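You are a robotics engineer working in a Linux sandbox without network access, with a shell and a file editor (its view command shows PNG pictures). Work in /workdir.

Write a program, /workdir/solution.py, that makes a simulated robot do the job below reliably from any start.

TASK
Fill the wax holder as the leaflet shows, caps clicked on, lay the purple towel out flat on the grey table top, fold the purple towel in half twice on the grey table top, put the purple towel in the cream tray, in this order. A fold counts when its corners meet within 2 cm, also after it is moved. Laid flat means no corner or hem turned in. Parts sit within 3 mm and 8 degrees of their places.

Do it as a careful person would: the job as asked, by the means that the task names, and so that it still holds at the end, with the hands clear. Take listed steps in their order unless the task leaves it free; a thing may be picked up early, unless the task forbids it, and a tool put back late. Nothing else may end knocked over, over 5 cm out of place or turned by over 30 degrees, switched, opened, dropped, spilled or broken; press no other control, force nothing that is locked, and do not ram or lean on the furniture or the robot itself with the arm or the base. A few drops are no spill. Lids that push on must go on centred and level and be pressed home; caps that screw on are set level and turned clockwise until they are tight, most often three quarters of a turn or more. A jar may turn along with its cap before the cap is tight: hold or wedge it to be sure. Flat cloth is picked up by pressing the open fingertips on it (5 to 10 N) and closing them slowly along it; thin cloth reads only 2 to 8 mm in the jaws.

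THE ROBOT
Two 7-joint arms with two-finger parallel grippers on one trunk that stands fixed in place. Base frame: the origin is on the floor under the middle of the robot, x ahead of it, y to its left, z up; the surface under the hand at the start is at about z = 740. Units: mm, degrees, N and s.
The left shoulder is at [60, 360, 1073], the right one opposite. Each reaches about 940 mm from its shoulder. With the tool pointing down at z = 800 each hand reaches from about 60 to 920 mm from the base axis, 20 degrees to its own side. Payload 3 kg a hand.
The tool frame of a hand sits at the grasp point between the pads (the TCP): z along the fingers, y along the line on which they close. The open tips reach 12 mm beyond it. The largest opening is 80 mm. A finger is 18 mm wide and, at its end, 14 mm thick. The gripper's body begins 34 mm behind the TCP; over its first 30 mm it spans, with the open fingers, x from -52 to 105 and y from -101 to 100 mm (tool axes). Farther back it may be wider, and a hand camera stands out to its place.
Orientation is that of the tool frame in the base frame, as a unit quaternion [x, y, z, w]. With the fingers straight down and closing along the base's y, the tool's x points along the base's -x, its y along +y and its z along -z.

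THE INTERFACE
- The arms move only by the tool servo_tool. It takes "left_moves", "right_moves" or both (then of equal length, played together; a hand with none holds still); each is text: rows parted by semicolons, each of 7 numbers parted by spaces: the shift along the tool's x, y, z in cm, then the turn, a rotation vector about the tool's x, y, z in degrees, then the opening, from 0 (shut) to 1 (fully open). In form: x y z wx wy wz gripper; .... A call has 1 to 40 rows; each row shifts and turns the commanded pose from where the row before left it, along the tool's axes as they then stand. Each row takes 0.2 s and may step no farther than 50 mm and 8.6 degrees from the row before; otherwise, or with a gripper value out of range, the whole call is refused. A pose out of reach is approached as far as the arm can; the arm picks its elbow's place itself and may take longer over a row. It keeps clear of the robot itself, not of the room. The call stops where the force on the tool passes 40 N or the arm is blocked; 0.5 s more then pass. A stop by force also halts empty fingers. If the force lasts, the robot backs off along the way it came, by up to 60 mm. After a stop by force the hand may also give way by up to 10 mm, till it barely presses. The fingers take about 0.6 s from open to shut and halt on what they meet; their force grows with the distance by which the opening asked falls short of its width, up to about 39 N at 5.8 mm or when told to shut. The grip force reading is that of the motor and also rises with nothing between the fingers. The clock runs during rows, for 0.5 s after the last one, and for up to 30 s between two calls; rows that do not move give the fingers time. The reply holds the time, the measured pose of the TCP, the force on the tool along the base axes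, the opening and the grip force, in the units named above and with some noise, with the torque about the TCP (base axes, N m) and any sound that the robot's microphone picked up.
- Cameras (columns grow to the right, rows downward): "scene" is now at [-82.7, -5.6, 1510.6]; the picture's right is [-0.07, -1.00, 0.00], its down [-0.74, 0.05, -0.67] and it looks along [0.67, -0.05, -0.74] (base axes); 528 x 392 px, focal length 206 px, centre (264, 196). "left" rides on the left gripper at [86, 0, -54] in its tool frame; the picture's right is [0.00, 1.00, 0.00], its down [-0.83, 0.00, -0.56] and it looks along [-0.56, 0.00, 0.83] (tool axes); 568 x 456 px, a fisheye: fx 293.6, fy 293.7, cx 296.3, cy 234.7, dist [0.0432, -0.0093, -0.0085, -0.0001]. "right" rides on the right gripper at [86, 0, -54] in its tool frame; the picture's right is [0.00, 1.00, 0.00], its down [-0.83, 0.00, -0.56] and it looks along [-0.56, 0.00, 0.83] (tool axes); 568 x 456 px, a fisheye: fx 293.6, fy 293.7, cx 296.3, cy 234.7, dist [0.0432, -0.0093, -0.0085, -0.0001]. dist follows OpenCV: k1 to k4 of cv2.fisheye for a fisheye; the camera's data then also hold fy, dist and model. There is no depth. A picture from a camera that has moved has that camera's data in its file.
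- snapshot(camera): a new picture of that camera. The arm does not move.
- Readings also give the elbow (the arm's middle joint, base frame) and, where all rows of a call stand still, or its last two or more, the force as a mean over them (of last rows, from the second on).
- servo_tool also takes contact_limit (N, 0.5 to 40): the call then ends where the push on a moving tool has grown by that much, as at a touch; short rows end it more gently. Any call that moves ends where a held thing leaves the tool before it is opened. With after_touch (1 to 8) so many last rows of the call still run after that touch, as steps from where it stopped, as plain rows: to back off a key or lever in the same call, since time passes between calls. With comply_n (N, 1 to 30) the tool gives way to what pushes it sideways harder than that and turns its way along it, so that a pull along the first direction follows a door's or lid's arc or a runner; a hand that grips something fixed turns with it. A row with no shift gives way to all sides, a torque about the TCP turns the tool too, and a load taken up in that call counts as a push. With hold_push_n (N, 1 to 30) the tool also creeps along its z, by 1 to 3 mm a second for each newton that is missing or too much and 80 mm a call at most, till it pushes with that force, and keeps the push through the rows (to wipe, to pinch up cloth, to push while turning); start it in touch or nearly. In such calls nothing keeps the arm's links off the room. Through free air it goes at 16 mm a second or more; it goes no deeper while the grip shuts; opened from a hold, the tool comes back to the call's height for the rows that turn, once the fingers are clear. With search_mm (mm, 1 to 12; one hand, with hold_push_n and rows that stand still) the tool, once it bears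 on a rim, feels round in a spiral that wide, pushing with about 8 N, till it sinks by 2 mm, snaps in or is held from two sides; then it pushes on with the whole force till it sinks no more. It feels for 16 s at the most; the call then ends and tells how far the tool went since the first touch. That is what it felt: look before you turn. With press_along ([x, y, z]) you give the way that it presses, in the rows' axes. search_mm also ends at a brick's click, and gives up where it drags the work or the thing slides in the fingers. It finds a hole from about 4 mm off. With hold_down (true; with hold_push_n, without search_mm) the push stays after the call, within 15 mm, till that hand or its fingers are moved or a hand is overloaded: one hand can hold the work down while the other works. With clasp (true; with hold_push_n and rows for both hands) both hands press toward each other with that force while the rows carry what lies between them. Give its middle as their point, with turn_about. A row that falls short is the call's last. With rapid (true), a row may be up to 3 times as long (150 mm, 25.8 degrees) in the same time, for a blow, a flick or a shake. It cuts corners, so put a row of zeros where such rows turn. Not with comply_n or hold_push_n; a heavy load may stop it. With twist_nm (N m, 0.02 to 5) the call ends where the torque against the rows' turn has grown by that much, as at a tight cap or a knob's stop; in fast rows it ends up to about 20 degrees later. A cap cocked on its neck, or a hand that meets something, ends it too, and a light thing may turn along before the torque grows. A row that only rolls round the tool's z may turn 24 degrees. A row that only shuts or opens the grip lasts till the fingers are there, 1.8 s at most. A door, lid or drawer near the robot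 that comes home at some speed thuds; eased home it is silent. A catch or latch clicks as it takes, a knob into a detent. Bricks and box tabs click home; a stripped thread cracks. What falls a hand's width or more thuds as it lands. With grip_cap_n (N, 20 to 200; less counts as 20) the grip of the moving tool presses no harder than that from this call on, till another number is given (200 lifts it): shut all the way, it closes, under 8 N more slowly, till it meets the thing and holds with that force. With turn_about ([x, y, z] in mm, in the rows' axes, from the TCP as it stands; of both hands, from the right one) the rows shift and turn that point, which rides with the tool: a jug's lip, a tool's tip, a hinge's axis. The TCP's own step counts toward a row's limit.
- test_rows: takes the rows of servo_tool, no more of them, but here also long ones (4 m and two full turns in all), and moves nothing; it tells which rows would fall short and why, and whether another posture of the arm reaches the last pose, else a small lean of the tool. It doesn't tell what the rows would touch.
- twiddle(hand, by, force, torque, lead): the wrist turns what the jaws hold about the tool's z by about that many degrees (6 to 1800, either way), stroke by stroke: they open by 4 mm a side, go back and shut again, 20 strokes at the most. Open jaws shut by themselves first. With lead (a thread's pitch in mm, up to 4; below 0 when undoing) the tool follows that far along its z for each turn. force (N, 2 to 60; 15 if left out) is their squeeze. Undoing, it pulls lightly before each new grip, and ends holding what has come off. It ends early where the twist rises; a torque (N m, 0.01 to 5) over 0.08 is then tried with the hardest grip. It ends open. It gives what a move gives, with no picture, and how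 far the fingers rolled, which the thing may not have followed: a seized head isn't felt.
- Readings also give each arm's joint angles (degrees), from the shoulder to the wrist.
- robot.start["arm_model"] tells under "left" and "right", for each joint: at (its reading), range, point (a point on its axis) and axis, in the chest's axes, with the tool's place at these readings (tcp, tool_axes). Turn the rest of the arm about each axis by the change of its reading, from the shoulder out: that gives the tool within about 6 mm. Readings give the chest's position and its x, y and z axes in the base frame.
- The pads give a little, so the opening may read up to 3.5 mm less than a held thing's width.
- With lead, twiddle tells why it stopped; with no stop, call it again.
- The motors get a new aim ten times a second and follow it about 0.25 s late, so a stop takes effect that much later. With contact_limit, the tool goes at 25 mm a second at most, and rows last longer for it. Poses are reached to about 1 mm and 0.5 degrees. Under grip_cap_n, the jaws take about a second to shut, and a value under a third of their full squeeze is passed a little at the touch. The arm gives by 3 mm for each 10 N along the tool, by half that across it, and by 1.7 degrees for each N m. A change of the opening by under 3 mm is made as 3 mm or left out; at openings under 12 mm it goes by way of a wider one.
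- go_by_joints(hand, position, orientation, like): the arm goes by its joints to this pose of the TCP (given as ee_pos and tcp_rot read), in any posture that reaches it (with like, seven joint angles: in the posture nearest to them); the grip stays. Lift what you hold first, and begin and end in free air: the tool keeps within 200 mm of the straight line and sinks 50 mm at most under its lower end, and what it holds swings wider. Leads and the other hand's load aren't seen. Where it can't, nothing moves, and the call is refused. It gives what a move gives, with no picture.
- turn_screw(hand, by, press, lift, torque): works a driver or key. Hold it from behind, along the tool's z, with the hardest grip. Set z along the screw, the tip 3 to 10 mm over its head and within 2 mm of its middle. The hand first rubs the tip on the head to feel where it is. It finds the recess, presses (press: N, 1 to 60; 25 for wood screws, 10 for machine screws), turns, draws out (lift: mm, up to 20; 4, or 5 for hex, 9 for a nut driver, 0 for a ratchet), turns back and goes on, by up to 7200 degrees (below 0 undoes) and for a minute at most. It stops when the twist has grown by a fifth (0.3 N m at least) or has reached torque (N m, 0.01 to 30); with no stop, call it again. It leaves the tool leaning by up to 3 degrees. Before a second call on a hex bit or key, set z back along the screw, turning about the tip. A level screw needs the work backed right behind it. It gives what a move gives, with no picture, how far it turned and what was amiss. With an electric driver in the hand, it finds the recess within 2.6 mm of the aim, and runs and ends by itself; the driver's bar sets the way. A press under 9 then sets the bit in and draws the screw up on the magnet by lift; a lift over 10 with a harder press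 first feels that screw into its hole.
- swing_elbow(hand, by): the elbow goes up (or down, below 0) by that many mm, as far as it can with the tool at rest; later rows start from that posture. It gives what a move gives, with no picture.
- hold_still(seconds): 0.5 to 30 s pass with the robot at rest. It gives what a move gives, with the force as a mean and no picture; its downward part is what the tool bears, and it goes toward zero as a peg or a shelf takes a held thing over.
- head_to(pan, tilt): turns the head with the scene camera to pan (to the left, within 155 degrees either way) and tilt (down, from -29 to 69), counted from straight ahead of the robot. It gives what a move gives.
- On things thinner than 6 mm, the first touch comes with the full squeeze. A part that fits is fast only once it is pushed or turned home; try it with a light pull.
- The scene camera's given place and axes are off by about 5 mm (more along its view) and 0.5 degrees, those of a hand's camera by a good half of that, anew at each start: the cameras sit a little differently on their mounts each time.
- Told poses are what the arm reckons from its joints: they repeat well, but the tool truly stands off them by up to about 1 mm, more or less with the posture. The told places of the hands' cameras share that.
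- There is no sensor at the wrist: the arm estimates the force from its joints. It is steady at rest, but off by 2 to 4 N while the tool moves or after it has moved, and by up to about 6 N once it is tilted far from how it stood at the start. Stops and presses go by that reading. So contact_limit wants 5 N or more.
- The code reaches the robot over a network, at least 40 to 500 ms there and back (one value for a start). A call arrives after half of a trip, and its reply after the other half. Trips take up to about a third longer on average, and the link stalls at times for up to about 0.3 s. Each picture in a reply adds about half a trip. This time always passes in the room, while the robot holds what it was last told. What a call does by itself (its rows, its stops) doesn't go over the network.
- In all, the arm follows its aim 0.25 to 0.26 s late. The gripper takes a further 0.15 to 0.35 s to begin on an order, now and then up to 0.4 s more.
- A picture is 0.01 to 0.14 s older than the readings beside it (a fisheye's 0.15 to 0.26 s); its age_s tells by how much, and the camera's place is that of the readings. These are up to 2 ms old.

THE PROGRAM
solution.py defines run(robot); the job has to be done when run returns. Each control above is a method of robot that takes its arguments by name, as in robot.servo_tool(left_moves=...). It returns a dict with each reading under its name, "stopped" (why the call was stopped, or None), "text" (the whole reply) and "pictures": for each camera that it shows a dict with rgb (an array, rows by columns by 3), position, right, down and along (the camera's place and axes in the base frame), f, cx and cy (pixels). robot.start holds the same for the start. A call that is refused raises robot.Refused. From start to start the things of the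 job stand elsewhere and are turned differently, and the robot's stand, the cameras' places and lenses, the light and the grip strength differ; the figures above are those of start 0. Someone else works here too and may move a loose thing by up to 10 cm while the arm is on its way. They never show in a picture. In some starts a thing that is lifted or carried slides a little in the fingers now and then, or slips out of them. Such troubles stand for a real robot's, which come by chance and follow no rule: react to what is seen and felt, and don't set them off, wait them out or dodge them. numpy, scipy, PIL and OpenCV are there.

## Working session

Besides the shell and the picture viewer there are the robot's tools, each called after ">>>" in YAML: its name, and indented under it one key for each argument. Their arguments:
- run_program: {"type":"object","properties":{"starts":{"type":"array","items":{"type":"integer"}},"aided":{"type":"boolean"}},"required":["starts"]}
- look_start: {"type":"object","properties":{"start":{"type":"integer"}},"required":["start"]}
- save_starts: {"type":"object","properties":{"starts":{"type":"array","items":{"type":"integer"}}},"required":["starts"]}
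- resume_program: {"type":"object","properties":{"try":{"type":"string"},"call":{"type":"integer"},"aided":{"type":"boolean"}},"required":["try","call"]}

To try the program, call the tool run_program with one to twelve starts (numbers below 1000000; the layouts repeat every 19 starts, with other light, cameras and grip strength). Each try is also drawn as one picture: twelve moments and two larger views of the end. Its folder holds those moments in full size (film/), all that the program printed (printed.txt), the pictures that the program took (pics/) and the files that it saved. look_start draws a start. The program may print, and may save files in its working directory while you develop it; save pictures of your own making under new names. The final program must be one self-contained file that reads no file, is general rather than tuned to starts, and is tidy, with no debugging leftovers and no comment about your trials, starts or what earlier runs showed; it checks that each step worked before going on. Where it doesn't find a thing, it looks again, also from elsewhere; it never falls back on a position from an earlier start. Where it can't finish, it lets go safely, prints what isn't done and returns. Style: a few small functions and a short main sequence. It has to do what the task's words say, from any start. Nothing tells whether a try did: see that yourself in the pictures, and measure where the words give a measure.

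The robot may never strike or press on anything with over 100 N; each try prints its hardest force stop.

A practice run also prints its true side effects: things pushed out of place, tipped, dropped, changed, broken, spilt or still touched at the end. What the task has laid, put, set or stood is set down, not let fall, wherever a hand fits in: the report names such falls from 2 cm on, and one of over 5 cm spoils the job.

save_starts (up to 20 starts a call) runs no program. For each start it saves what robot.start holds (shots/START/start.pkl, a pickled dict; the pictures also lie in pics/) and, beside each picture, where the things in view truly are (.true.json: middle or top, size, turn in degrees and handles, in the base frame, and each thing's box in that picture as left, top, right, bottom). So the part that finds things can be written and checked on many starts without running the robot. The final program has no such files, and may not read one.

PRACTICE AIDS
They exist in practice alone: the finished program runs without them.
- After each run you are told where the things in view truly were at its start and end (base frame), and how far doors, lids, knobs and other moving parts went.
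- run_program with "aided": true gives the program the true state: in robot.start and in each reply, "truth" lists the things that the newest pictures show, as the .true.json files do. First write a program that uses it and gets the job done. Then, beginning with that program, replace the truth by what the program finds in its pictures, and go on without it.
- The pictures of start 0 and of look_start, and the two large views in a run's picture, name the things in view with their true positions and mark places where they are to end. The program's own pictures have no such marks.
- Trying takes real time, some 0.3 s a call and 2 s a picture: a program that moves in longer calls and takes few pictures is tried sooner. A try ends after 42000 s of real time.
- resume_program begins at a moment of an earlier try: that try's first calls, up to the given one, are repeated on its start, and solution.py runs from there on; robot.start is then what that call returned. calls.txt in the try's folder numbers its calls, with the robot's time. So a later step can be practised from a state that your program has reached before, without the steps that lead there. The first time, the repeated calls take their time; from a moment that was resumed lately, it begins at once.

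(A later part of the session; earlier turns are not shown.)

```bash
cd /workdir && ls -la . src dev && cat src/a_core.py
```

```text
.:
total 84
drwxr-xr-x  8 agent agent  4096 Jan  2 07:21 .
drwxr-xr-x 22 root  root   4096 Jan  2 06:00 ..
drwxr-xr-x  2 agent agent  4096 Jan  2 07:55 dev
drwxr-xr-x  2 agent agent  4096 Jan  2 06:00 pics
drwxr-xr-x 43 agent agent  4096 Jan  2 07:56 runs
drwxr-xr-x 21 agent agent  4096 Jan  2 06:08 shots
-rw-r--r--  1 agent agent 50964 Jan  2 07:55 solution.py
drwxr-xr-x  2 agent agent  4096 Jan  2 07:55 src
drwxr-xr-x  3 agent agent  4096 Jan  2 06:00 start0

dev:
total 8200
drwxr-xr-x 2 agent agent    4096 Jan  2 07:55 .
drwxr-xr-x 8 agent agent    4096 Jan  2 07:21 ..
-rw-r--r-- 1 agent agent 1286071 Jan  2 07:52 a.png
-rw-r--r-- 1 agent agent 2221156 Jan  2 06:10 b.png
-rw-r--r-- 1 agent agent     198 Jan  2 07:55 b.sh
-rw-r--r-- 1 agent agent    5322 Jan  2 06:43 base.py
-rw-r--r-- 1 agent agent    6160 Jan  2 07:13 cl.py
-rw-r--r-- 1 agent agent     584 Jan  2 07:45 data.py
-rw-r--r-- 1 agent agent     996 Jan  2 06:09 e1.py
-rw-r--r-- 1 agent agent    2146 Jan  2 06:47 e10.py
-rw-r--r-- 1 agent agent    2623 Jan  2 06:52 e11.py
-rw-r--r-- 1 agent agent    2382 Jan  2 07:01 e12.py
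-rw-r--r-- 1 agent agent     291 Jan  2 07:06 e13.py
-rw-r--r-- 1 agent agent     102 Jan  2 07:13 e14.py
-rw-r--r-- 1 agent agent     956 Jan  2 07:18 e15.py
-rw-r--r-- 1 agent agent    2645 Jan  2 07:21 e16.py
-rw-r--r-- 1 agent agent    6563 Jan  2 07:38 e17.py
-rw-r--r-- 1 agent agent    1002 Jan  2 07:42 e18.py
-rw-r--r-- 1 agent agent    1146 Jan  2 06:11 e2.py
-rw-r--r-- 1 agent agent     734 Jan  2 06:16 e3.py
-rw-r--r-- 1 agent agent    1494 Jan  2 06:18 e4.py
-rw-r--r-- 1 agent agent    1684 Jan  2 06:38 e5.py
-rw-r--r-- 1 agent agent    1631 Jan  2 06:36 e6.py
-rw-r--r-- 1 agent agent    1092 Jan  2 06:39 e7.py
-rw-r--r-- 1 agent agent     823 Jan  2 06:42 e8.py
-rw-r--r-- 1 agent agent    1465 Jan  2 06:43 e9.py
-rw-r--r-- 1 agent agent    1056 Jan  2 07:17 geo.py
-rw-r--r-- 1 agent agent    1844 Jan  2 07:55 hook.py
-rw-r--r-- 1 agent agent     768 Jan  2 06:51 layouts.py
-rw-r--r-- 1 agent agent     993 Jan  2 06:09 m1.py
-rw-r--r-- 1 agent agent     540 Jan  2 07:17 m2.py
-rw-r--r-- 1 agent agent     625 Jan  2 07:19 m3.py
-rw-r--r-- 1 agent agent    1131 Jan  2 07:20 m4.py
-rw-r--r-- 1 agent agent    1323 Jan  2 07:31 m5.py
-rw-r--r-- 1 agent agent     325 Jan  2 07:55 main1.py
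-rw-r--r-- 1 agent agent    1662 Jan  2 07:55 run1.py
-rw-r--r-- 1 agent agent 2497924 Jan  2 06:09 sc0.png
-rw-r--r-- 1 agent agent 2213530 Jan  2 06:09 sc10.png
-rw-r--r-- 1 agent agent     788 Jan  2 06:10 sheet.py
-rw-r--r-- 1 agent agent     243 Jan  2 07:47 t.sh
-rw-r--r-- 1 agent agent    1271 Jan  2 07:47 truthy.py
-rw-r--r-- 1 agent agent    1214 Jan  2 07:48 v1.py
-rw-r--r-- 1 agent agent    2376 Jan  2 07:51 v2.py

src:
total 64
drwxr-xr-x 2 agent agent  4096 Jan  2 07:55 .
drwxr-xr-x 8 agent agent  4096 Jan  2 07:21 ..
-rw-r--r-- 1 agent agent  7885 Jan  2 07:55 a_core.py
-rw-r--r-- 1 agent agent  5430 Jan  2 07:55 b_things.py
-rw-r--r-- 1 agent agent 12644 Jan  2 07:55 c_vision.py
-rw-r--r-- 1 agent agent  5188 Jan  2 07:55 d_plan.py
-rw-r--r-- 1 agent agent 14715 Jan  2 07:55 e_holder.py
"""Fill the wax holder, then lay the towel flat, fold it twice and put it in the tray.

Lengths are in mm and angles in degrees, in the robot's base frame.
"""
from collections import namedtuple
from itertools import product

import cv2
import numpy as np
from scipy import ndimage
from scipy.optimize import least_squares
from scipy.spatial.transform import Rotation

TABLE = 740.0
ABOVE_PARTS = 884.0
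HIGH = 1060.0  # the fingers clear all that stands on the table
UP = np.array([0.0, 0.0, 1.0])
DOWN = Rotation.from_quat([0, 1, 0, 0])
SIDE = {"left": 1, "right": -1}
SHOULDER = {hand: np.array([60.0, 360.0 * side, 1073.0]) for hand, side in SIDE.items()}
PLAIN_POSTURE = [0, 0, 0, 130, 0, 55, 0]


class Failed(Exception):
    """A step that could not be done."""


class Surprise(Exception):
    """Something is not as it was last seen; a fresh look may put it right."""


# ---------------------------------------------------------------- geometry

def about(axis, angle):
    return Rotation.from_euler(axis, angle, degrees=True)


def facing(yaw=0.0, tilt=0.0, roll=0.0):
    """Fingers down and turned by yaw; tilt swings them away from the camera, roll to the tool's y."""
    return about("z", yaw) * DOWN * about("y", -tilt) * about("x", -roll)


def unit(v):
    return np.asarray(v, float) / np.linalg.norm(v)


def at(xy, z):
    return np.array([xy[0], xy[1], z], float)


def heading(v):
    return np.degrees(np.arctan2(v[1], v[0]))


def wrap(angle, period=360.0):
    return (angle + period / 2) % period - period / 2


class Pose(namedtuple("Pose", "pos rot")):
    """A frame: where its origin is and how it is turned."""

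    def __mul__(self, other):
        return Pose(self.apply(other.pos), self.rot * other.rot)

    def apply(self, points):
        return self.pos + np.asarray(points, float) @ self.rot.as_matrix().T

    def inv(self):
        return Pose(-self.rot.inv().apply(self.pos), self.rot.inv())

    def raised(self, by):
        return Pose(self.pos + by * UP, self.rot)

    def tilt(self):
        return np.degrees(np.arccos(np.clip(self.rot.apply(UP)[2], -1, 1)))


def standing(x, y, yaw=0.0, z=TABLE):
    return Pose(np.array([x, y, z], float), about("z", yaw))


def nudge(change):
    """The frame for a shift in mm and a turn in degrees."""
    return Pose(np.array(change[:3], float), Rotation.from_rotvec(change[3:], degrees=True))


def lean_and_yaw(hand, pos, rot):
    """Split an orientation into a lean and the yaw that lies within the wrist's range."""
    axis = rot.apply(UP)
    lean = np.cross(-UP, axis)
    lean *= np.arctan2(np.linalg.norm(lean), -axis[2]) / (np.linalg.norm(lean) + 1e-12)
    yaw = heading((Rotation.from_rotvec(-lean) * rot).apply([-1, 0, 0]))
    middle = heading(pos - SHOULDER[hand]) - 45 * SIDE[hand]
    return lean, middle + wrap(yaw - middle)


# ---------------------------------------------------------------- arms

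Way = namedtuple("Way", "pos rot opening", defaults=(None, None, None))


def path(hand, start, ways, step, turn):
    """Poses, one for each row, that lead from the start through the ways."""
    poses = [start]
    for way in ways:
        last = poses[-1]
        way = Way(*(old if new is None else new for old, new in zip(last, way)))
        lean, yaw = lean_and_yaw(hand, last.pos, last.rot)
        to_lean, to_yaw = lean_and_yaw(hand, way.pos, way.rot)
        angle = abs(to_yaw - yaw) + np.degrees(np.linalg.norm(to_lean - lean))
        rows = int(np.ceil(max(np.linalg.norm(way.pos - last.pos) / step, angle / turn, 1)))
        for s in np.arange(1, rows + 1) / rows:
            rot = Rotation.from_rotvec(lean + s * (to_lean - lean)) * facing(yaw + s * (to_yaw - yaw))
            poses.append(Way(last.pos + s * (way.pos - last.pos), rot, way.opening))
    return poses[1:]


class Rig:
    """The robot, with its latest readings and the corrections for its hand cameras."""

    def __init__(self, robot):
        self.robot = robot
        self.now = robot.start
        self.opening = {hand: self.width(hand) for hand in SIDE}
        self.mount = {hand: np.zeros(6) for hand in SIDE}

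    def pos(self, hand):
        return np.array(self.now[hand + "_ee_pos"], float)

    def rot(self, hand):
        return Rotation.from_quat(self.now[hand + "_tcp_rot"])

    def width(self, hand):
        return self.now[hand + "_grip_width"]

    def force(self, hand):
        return np.array(self.now[hand + "_contact_force"], float)

    def tool(self, hand):
        return Pose(self.pos(hand), self.rot(hand))

    def heard(self, sound):
        return any(line.startswith("heard") and sound in line for line in self.now["text"].splitlines())

    def look(self, hand):
        self.now = self.robot.hold_still(seconds=0.5)
        picture = self.robot.snapshot(camera=hand)["pictures"][hand]
        return View(picture, self.tool(hand), self.width(hand), self.mount[hand])

    def path(self, hand, ways, step, turn):
        return path(hand, Way(*self.tool(hand), self.opening[hand]), ways, step, turn)

    def rows(self, hand, poses):
        pos, rot, rows = self.pos(hand), self.rot(hand), []
        for pose in poses:
            shift = rot.inv().apply(pose.pos - pos) / 10
            turn = (rot.inv() * pose.rot).as_rotvec(degrees=True)
            rows.append(" ".join("%.4f" % v for v in (*shift, *turn, np.clip(pose.opening / 80, 0, 1))))
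            pos, rot = pose.pos, pose.rot
        return "; ".join(rows)

    def move(self, ways, step=40, turn=8, **limits):
        """Play the ways of one or both hands; tell whether all of them were reached."""
        goals = {hand: self.path(hand, ways[hand], step, turn) for hand in ways}
        count = max(map(len, goals.values()))
        for poses in goals.values():
            poses += poses[-1:] * (count - len(poses))
        for first in range(0, count, 40):
            part = {hand: poses[first:first + 40] for hand, poses in goals.items()}
            self.now = self.robot.servo_tool(
                **{hand + "_moves": self.rows(hand, part[hand]) for hand in part}, **limits)
            self.opening.update({hand: part[hand][-1].opening for hand in part})
            if self.now["stopped"] or not all(self.near(hand, part[hand][-1]) for hand in part):
                return False
        return True

    def near(self, hand, pose):
        off = (self.rot(hand).inv() * pose.rot).magnitude()
        return np.linalg.norm(self.pos(hand) - pose.pos) < 8 and np.degrees(off) < 4

    def stay(self, hands, opening=None, rows=1, **limits):
        """Rows that stand still, to work the jaws or to press."""
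        for hand in hands:
            self.opening[hand] = self.opening[hand] if opening is None else opening
        self.now = self.robot.servo_tool(**{
            hand + "_moves": "; ".join(["0 0 0 0 0 0 %.4f" % min(self.opening[hand] / 80, 1)] * rows)
            for hand in hands}, **limits)
        return not self.now["stopped"]

    def can(self, hand, ways):
        """Whether the arm could follow the ways from its present posture."""
        rows = self.rows(hand, self.path(hand, ways, 400, 90))
        try:
            return "fall short" not in self.robot.test_rows(**{hand + "_moves": rows})["text"]
        except self.robot.Refused:
            return False

    def unwind(self, hand):
        """Bring an empty arm whose elbow has wandered back into its plain posture."""
        if abs(self.now[hand + "_joint angles"][2]) < 35:
            return
        home = Way(np.array([520.0, 360 * SIDE[hand], HIGH]), facing())
        self.move({hand: [Way(at(self.pos(hand), HIGH)), home]})
        try:
            self.now = self.robot.go_by_joints(hand=hand, position=home.pos.tolist(),
                                               orientation=home.rot.as_quat().tolist(), like=PLAIN_POSTURE)
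        except self.robot.Refused:
            pass
```

```bash
cd /workdir && cat src/b_things.py src/c_vision.py
```

```text
# ---------------------------------------------------------------- things

def box(length, width, x=0.0, y=0.0):
    return np.array([[1, 1], [-1, 1], [-1, -1], [1, -1]]) * [length / 2, width / 2] + [x, y]


def disc(diameter, x=0.0, y=0.0):
    angles = np.radians(np.arange(0, 360, 11.25))
    return np.c_[np.cos(angles), np.sin(angles)] * diameter / 2 + [x, y]


def between(start, end, spacing):
    count = int(np.ceil(np.linalg.norm(end - start) / spacing))
    return start + (np.arange(count)[:, None] + 0.5) / count * (end - start)


class Solid:
    """A convex body of one colour, drawn between an outline at its foot and one at its top."""

    def __init__(self, colour, outline, foot, top, taper=(1, 1)):
        self.colour, self.outline, self.foot, self.top = colour, outline, foot, top
        count = len(outline)
        low, high = np.c_[outline, [foot] * count], np.c_[outline * taper, [top] * count]
        walls = np.cross(np.roll(low, -1, 0) - low, high - low)
        self.normals = np.r_[walls / np.linalg.norm(walls, axis=1)[:, None], [-UP, UP]]
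        self.offsets = (self.normals * np.r_[low, low[:1], high[:1]]).sum(1)
        self.corners = np.r_[low, high]
        edges = [edge for i in range(count) for edge in (
            (low[i - 1], low[i], (i - 1) % count, count), (high[i - 1], high[i], (i - 1) % count, count + 1),
            (low[i], high[i], (i - 1) % count, i))]
        spacing = max(4, np.ptp(outline) / 50)
        marks = [(point, a, b) for start, end, a, b in edges for point in between(start, end, spacing)]
        self.marks = np.array([mark[0] for mark in marks])
        self.faces = np.array([mark[1:] for mark in marks])

    def depth(self, points):
        """How far the points lie inside."""
        return (self.offsets - points @ self.normals.T).min(-1)

    def blocks(self, eye, points):
        """Whether the body stands between the eye and each point."""
        rate = (points - eye) @ self.normals.T
        share = (self.offsets - 0.3 - self.normals @ eye) / np.where(abs(rate) < 1e-9, 1e-9, rate)
        return np.where(rate < 0, share, 0).max(1) < np.where(rate > 0, share, 1).min(1).clip(max=1)


class Kind:
    """A sort of thing: its solids, the heights to grip it at and the other ways it may lie."""

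    def __init__(self, name, solids, grips=(), falls=()):
        self.name, self.solids, self.grips = name, solids, grips
        self.height = max(solid.top for solid in solids)
        self.round = len(solids[0].outline) > 4
        self.spins = range(0, 360, 15 if self.round else 180)
        self.skin = thinned(np.concatenate([np.r_[s.corners, s.marks, faces_of(s)] for s in solids]))
        self.middle = self.height / 2 * UP
        self.rests = [standing(0, 0)] + [self.resting(rot) for rot in falls]

    def resting(self, rot):
        return Pose(at(-rot.apply(self.middle), TABLE - rot.apply(self.skin)[:, 2].min()), rot)


def faces_of(solid):
    """Points spread over the walls of a solid."""
    low, high = np.split(solid.corners, 2)
    rings = [low + s * (high - low) for s in np.linspace(0, 1, int((solid.top - solid.foot) / 14) + 2)]
    return np.concatenate([between(ring[i - 1], ring[i], 14) for ring in rings for i in range(len(ring))])


def thinned(points):
    return points[np.sort(np.unique(np.round(points / 7), axis=0, return_index=True)[1])]


def cartridge(colour):
    solids = [Solid(colour, box(43.4, 22.6), 0.3, 100), Solid("white", box(39.5, 18), 100, 114),
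              Solid(colour, box(34, 11), 114, 120, (1, 0.6))]
    return Kind(colour + " cartridge", solids, (93, 99), (ON_FACE, ON_SIDE))


ON_FACE, ON_SIDE, UPSIDE_DOWN = about("x", 90), about("y", 90), about("x", 180)
HOLES = [box(46.4, 25.4, -36, 32), box(46.4, 25.4, 36, 32), disc(36.4, -36, -26), disc(46.4, 36, -26)]
HOLDER = Kind("holder", [Solid("wood", box(148, 124), 0, 34)] + [Solid("dark", hole, 33, 34) for hole in HOLES])
YELLOW, PINK = cartridge("yellow"), cartridge("pink")
TALC = Kind("talc shaker", [Solid("blue", disc(44), 1.5, 70), Solid("white", disc(37.5), 70, 81)], (60, 66), (ON_FACE,))
OIL = Kind("oil bottle", [Solid("green", disc(33.5), 1.5, 64), Solid(None, disc(33.5), 64, 80, (0.5, 0.5)),
                          Solid("green", disc(20), 80, 96)], (92,), (ON_FACE,))
TALC_CAP = Kind("talc cap", [Solid("blue", disc(44), 0, 16.5)], (14,), (ON_FACE,))
CAP = Kind("cartridge cap", [Solid("white", box(44, 23), 0, 26)], (16, 19), (ON_FACE, ON_SIDE))
CAP_IN_HAND = Kind("cartridge cap", [Solid("shaded", box(44, 23), 0, 26)])
TRAY = Kind("tray", [Solid("white", box(275, 235), 0, 28)])
LEAFLET = Kind("leaflet", [Solid("white", box(193, 420), 0, 265, (0.02, 1))])

# The leaflet's steps: each part with its place in the holder's frame.
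STEPS = [(YELLOW, (-36, 32, 6)), (PINK, (36, 32, 6)), (TALC, (36, -26, 6)), (OIL, (-36, -26, 6)),
         (TALC_CAP, (36, -26, 76)), (CAP, (-36, 32, 106)), (CAP, (36, 32, 106))]

# The hand as boxes (lowest corner, highest corner) in the tool frame: palm, back, camera, wrist.
BODY = np.array([[[-22, -102, -112], [22, 102, -34]], [[-52, -18, -86], [0, 18, -44]],
                 [[0, -22, -100], [106, 22, -37]], [[-55, -90, -230], [55, 90, -104]]], float)


def fingers(opening):
    half = opening / 2
    one = np.array([[[-9, half, -6], [9, half + 14, 12]], [[-11, half + 4, -34], [11, half + 27, -6]]])
    return np.concatenate([one, np.sort(one * [1, -1, 1], axis=1)])


# ---------------------------------------------------------------- seeing

# Middle of the hue, its tolerance and the least saturation.
HUES = {"yellow": (42, 13, 0.62), "wood": (30, 14, 0.33), "pink": (344, 20, 0.25),
        "green": (132, 35, 0.25), "blue": (210, 20, 0.25), "purple": (268, 26, 0.18)}
LIT_FROM_ABOVE = ("white", "dark")
CELL = 4.0
GRID = np.stack(np.meshgrid(np.arange(140, 1200, CELL), np.arange(-700, 800, CELL), indexing="ij"), -1)
LEVELS = (8, 22, 40, 62, 88)
ON_TABLE = np.array([30, 30, 0, 0, 0, 30])
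MOUNT_SLACK = np.array([3, 3, 6, 0.3, 0.3, 0.3])


def sample(image, pixels):
    flat = pixels.reshape(-1, pixels.shape[-2], 2).astype(np.float32)
    values = cv2.remap(image, flat, None, cv2.INTER_LINEAR, borderMode=cv2.BORDER_REPLICATE)
    return values.reshape(pixels.shape[:-1] + image.shape[2:])


class View:
    """A picture from a hand's camera; mount is the correction of the camera's told place."""

    def __init__(self, picture, tool, opening, mount):
        self.lens, self.tool, self.mount, self.maps = picture, tool, mount, {}
        axes = np.array([picture["right"], picture["down"], picture["along"]], float)
        self.told = Pose(np.array(picture["position"], float), Rotation.from_matrix(axes.T))
        self.hand = [Solid(None, box(*(high - low + 2)[:2], *(high + low)[:2] / 2), low[2], high[2] + 1)
                     for low, high in [BODY[0], *fingers(opening + 2)]]
        rgb = picture["rgb"].astype(np.float32)
        soft = cv2.GaussianBlur(rgb, (0, 0), 0.9)
        grey = soft[(np.ptp(soft, axis=2) < 0.14 * soft.max(2)) & (soft.max(2) > 45)]
        cast = np.median(grey / grey.mean(1, keepdims=True), axis=0)
        self.rgb, self.soft, self.level = rgb / cast, soft / cast, np.median(grey)

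    def camera(self, change=np.zeros(6)):
        return self.told * nudge(self.mount + change)

    def project(self, points, change=np.zeros(6)):
        local = self.camera(change).inv().apply(points)
        radius = np.hypot(local[..., 0], local[..., 1]) + 1e-9
        angle = np.arctan2(radius, local[..., 2]).clip(max=1.3)
        scale = angle * np.polyval([*self.lens["dist"][::-1], 1], angle ** 2) / radius
        focal, centre = [self.lens["f"], self.lens["fy"]], [self.lens["cx"], self.lens["cy"]]
        return local[..., :2] * scale[..., None] * focal + centre

    def sees(self, points, things=()):
        """Whether each point is in the picture and hidden neither by the hand nor by the things."""
        pixels, eye = self.project(points), self.camera().pos
        seen = ((pixels > 5) & (pixels < np.array(self.rgb.shape[1::-1]) - 6)).all(1)
        seen &= np.linalg.norm(pixels - [self.lens["cx"], self.lens["cy"]], axis=1) < 1.03 * self.lens["f"]
        for solids, pose in [(self.hand, self.tool)] + [(kind.solids, pose) for kind, pose in things]:
            into = pose.inv()
            for solid in solids:
                seen[seen] = ~solid.blocks(into.apply(eye), into.apply(points[seen]))
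        return seen

    def likeness(self, colour):
        """How much each pixel has of a colour: about 0 on the table and 1 on a thing of that colour."""
        if colour not in self.maps:
            low, high = self.soft.min(2), self.soft.max(2)
            if colour in ("dark", "shaded"):
                value = -np.log(high + 8) / 0.45
            elif colour == "grey":
                value = (high - low < 0.1 * high + 2) & (abs(np.log((high + 1) / self.level) + 0.1) < 0.5)
            elif colour == "white":
                around = cv2.medianBlur(high.clip(0, 255).astype(np.uint8), 131)
                value = (np.log((low + 8) / (np.minimum(around, self.level) + 8)) / 0.45).clip(0)
            else:
                middle, tolerance, least = HUES[colour]
                hue = cv2.cvtColor(self.soft, cv2.COLOR_RGB2HSV)[..., 0]
                value = (2.5 * (1 - abs(wrap(hue - middle)) / tolerance)).clip(0, 1)
                value *= (((high - low) / (high + 4) - least) / 0.2 + 0.5).clip(0, 1)
            self.maps[colour] = value.astype(np.float32)
        return self.maps[colour]

    def level_plane(self, height):
        """Where the grid's points at a height above the table are in the picture, and which are seen."""
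        if height not in self.maps:
            points = np.dstack([GRID, np.full(GRID.shape[:2], TABLE + height)])
            seen = self.sees(points[1::3, 1::3].reshape(-1, 3)).reshape(points[1::3, 1::3].shape[:2])
            seen = cv2.resize(seen.astype(np.uint8), GRID.shape[1::-1], interpolation=cv2.INTER_NEAREST)
            self.maps[height] = self.project(points), seen
        return self.maps[height]


def evidence(views, colour, height):
    """The mean likeness that the views give to the grid's points at a height."""
    total, count = 0, 0
    for view in views:
        pixels, seen = view.level_plane(height)
        total, count = total + seen * sample(view.likeness(colour), pixels).clip(max=1.4), count + seen
    return (total / np.maximum(count, 1.5)).astype(np.float32)


def outline_in(view, solid, pose, things):
    """The marks on a solid's outline that a view shows, and the outward direction at each in the picture."""
    eye = pose.inv().apply(view.camera().pos)
    shown = solid.normals @ eye > solid.offsets
    if solid.colour in LIT_FROM_ABOVE:
        shown &= pose.rot.apply(solid.normals)[:, 2] > 0.3
    first, second = shown[solid.faces].T
    chosen = np.flatnonzero(first != second)
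    chosen = chosen[view.sees(pose.apply(solid.marks[chosen]), things)]
    marks, faces = solid.marks[chosen], solid.faces[chosen]
    one, other = solid.normals[faces[:, 0]], solid.normals[faces[:, 1]]
    run = np.cross(one, other) * np.where(first[chosen], 1, -1)[:, None]
    along = view.project(pose.apply(marks + run)) - view.project(pose.apply(marks))
    return marks, along[:, ::-1] * [-1, 1] / np.linalg.norm(along, axis=1)[:, None]


def find_edges(view, colour, pixels, outward, reach):
    """Look along the outward directions for where a colour ends: how far off, and how plainly."""
    steps = np.arange(-reach - 2.5, reach + 2.6, 0.5)
    line = pixels[:, None] + steps[:, None] * outward[:, None]
    likeness = sample(view.likeness(colour), line)
    drop = (likeness[:, 1:-9] - likeness[:, 9:-1] + likeness[:, 3:-7] - likeness[:, 7:-3]) / 1.7
    drop = abs(drop) if colour == "shaded" else drop
    best = (drop * (1 - 0.4 * (steps[5:-5] / reach) ** 2)).argmax(1)
    index = np.arange(len(best))
    window = sample(view.rgb, line)[index[:, None], best[:, None] + np.arange(11)]
    inside, outside = window[:, :2].mean(1, keepdims=True), window[:, -2:].mean(1, keepdims=True)
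    share = ((window - outside) * (inside - outside)).sum(2) / (((inside - outside) ** 2).sum(2) + 1e-6)
    off = steps[best + 5] + (share.sum(1) / 2 - 2.75).clip(-2, 2)
    return off, (drop[index, best] / 0.4 - 0.25).clip(0, 1)


def matches(views, kind, pose, things, reach):
    """For each view and solid: its marks, their outward directions, the edges found and their weights."""
    found = []
    for view, solid in product(views, [solid for solid in kind.solids if solid.colour]):
        marks, outward = outline_in(view, solid, pose, [(kind, pose), *things])
        if len(marks):
            pixels = view.project(pose.apply(marks))
            off, weight = find_edges(view, solid.colour, pixels, outward, reach)
            found.append((view, marks, outward, pixels + off[:, None] * outward, weight))
    return found


def misses(found, pose, change=np.zeros(6)):
    return np.concatenate([((view.project(pose.apply(marks), change) - edges) * outward).sum(1)
                           for view, marks, outward, edges, _ in found])


Fit = namedtuple("Fit", "pose score seen")


def fit(views, kind, pose, things=(), slack=ON_TABLE, frame=None, reaches=(12, 8, 4, 2), calibrate=False):
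    """Draw a thing's pose to the edges in the views, within the slack along and about a frame's axes.

    The score is the share of its visible outline that meets an edge; seen counts the marks on that outline.
    """
    frame = frame or Pose(pose.apply(kind.middle), about("z", 0))
    slack = np.r_[slack, MOUNT_SLACK * calibrate]
    free, state, local = np.flatnonzero(slack), np.zeros(12), frame.inv() * pose

    def moved(by):
        return frame * nudge(by[:6]) * local

    for reach in reaches:
        found = matches(views, kind, moved(state), things, reach)
        if not found:
            return Fit(pose, 0.0, 0)
        plain = np.concatenate([match[-1] for match in found])
        miss = misses(found, moved(state), state[6:])
        slopes = np.array([misses(found, moved(state + step), (state + step)[6:]) - miss
                           for step in 0.1 * np.eye(12)[free]]).T / 0.1
        step, firmness = np.zeros(len(free)), 1 / slack[free] ** 2
        for spread in reach * np.array([1, 0.5, 0.25, 0.25]):
            weight = plain / (1 + ((miss + slopes @ step) / spread) ** 2) / max(spread, 1.5) ** 2
            step = -np.linalg.solve(slopes.T * weight @ slopes + np.diag(firmness),
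                                    slopes.T * weight @ miss + firmness * state[free])
        state[free] += step
    if calibrate:
        views[0].mount += state[6:]
    return Fit(moved(state), np.mean(plain * np.exp(-((miss + slopes @ step) / 1.6) ** 2)), len(plain))


def table_front(views):
    """The x of the table's near edge."""
    grey = evidence(views, "grey", 0)[:, abs(GRID[0, :, 1] - 200) < 250].mean(1)
    steps = [grey[i:i + 20].mean() / 2 + grey[i:i + 4].mean() - grey[i - 4:i].mean() for i in range(4, 130)]
    return GRID[4 + int(np.argmax(steps)), 0, 0] - CELL / 2


def guesses(views, kind, rest, room, count):
    """The likeliest poses of a thing that rests in a given way, where there is room for it."""
    body = kind.solids[0]
    top = rest.apply(body.corners)[:, 2].max() - TABLE
    heights = [h for h in LEVELS if h < top]
    if body.colour == "white":
        heights = heights[-1:] if top < 50 else heights[:1]
    half = int(np.linalg.norm(rest.apply(kind.skin)[:, :2], axis=1).max() / CELL) + 4
    patch = np.stack(np.mgrid[-half:half + 1, -half:half + 1], -1) * CELL
    layers = [evidence(views, body.colour, h) for h in heights]
    upright = rest.tilt() < 1
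    yaws = np.arange(-90, 90, 4 if half > 25 else 15)
    if kind is LEAFLET or kind.round and upright:
        yaws = np.arange(-20, 21, 2) if kind is LEAFLET else [0]
    scores = np.zeros((len(yaws), *GRID.shape[:2]), np.float32)
    for (i, yaw), (height, layer) in product(enumerate(yaws), zip(heights, layers)):
        points = np.dstack([patch, np.full(patch.shape[:2], TABLE + height)])
        shape = (body.depth((standing(0, 0, yaw, 0) * rest).inv().apply(points)) > 0).astype(np.uint8)
        inner, outer = shape - cv2.erode(shape, np.ones((7, 7))), cv2.dilate(shape, np.ones((7, 7))) - shape
        if kind is LEAFLET:
            inner[half:], outer[half:] = 0, 0
        scores[i] += cv2.filter2D(layer, -1, inner / inner.sum() - outer / outer.sum()) / len(heights)
    best = scores.max(0) * (room > 0.45 * np.ptp(rest.apply(body.corners)[:, :2], axis=0).min())
    peaks = np.argwhere((best == ndimage.maximum_filter(best, 9)) & (best > max(0.08, best.max() / 3)))
    turns = (0, 180) if kind is HOLDER or not upright else (0,) if len(yaws) != 12 else (0, 30, -30, 90)
    for (i, j), turn in product(sorted(peaks, key=lambda peak: -best[tuple(peak)])[:count], turns):
        yield standing(*GRID[i, j], yaws[scores[:, i, j].argmax()] + turn, 0) * rest


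def room_on_table(front, things):
    """For each cell of the grid, how far it is from the table's edges and from the things."""
    area = (abs(GRID[..., 0] - front - 365) < 375).astype(np.uint8)
    for kind, pose in things:
        cells = (pose.apply(kind.skin)[:, 1::-1] - GRID[0, 0, ::-1]) / CELL
        cv2.fillConvexPoly(area, cv2.convexHull(np.round(cells).astype(np.int32)), 0)
    return ndimage.distance_transform_edt(area) * CELL


def search(views, kind, front, things=(), count=3):
    """The best fit of a thing that lies anywhere on the table, clear of the other things."""
    room = room_on_table(front, things)
    fits = [fit(views, kind, pose, things, reaches=(12, 8, 4))
            for rest in kind.rests for pose in guesses(views, kind, rest, room, count)]
    fits = sorted((found for found in fits if found.seen >= 20), key=lambda found: -found.score)[:4]
    fits = [fit(views, kind, found.pose, things, reaches=(6, 3, 2)) for found in fits]
    return max(fits, key=lambda found: found.score, default=Fit(None, 0.0, 0))
```

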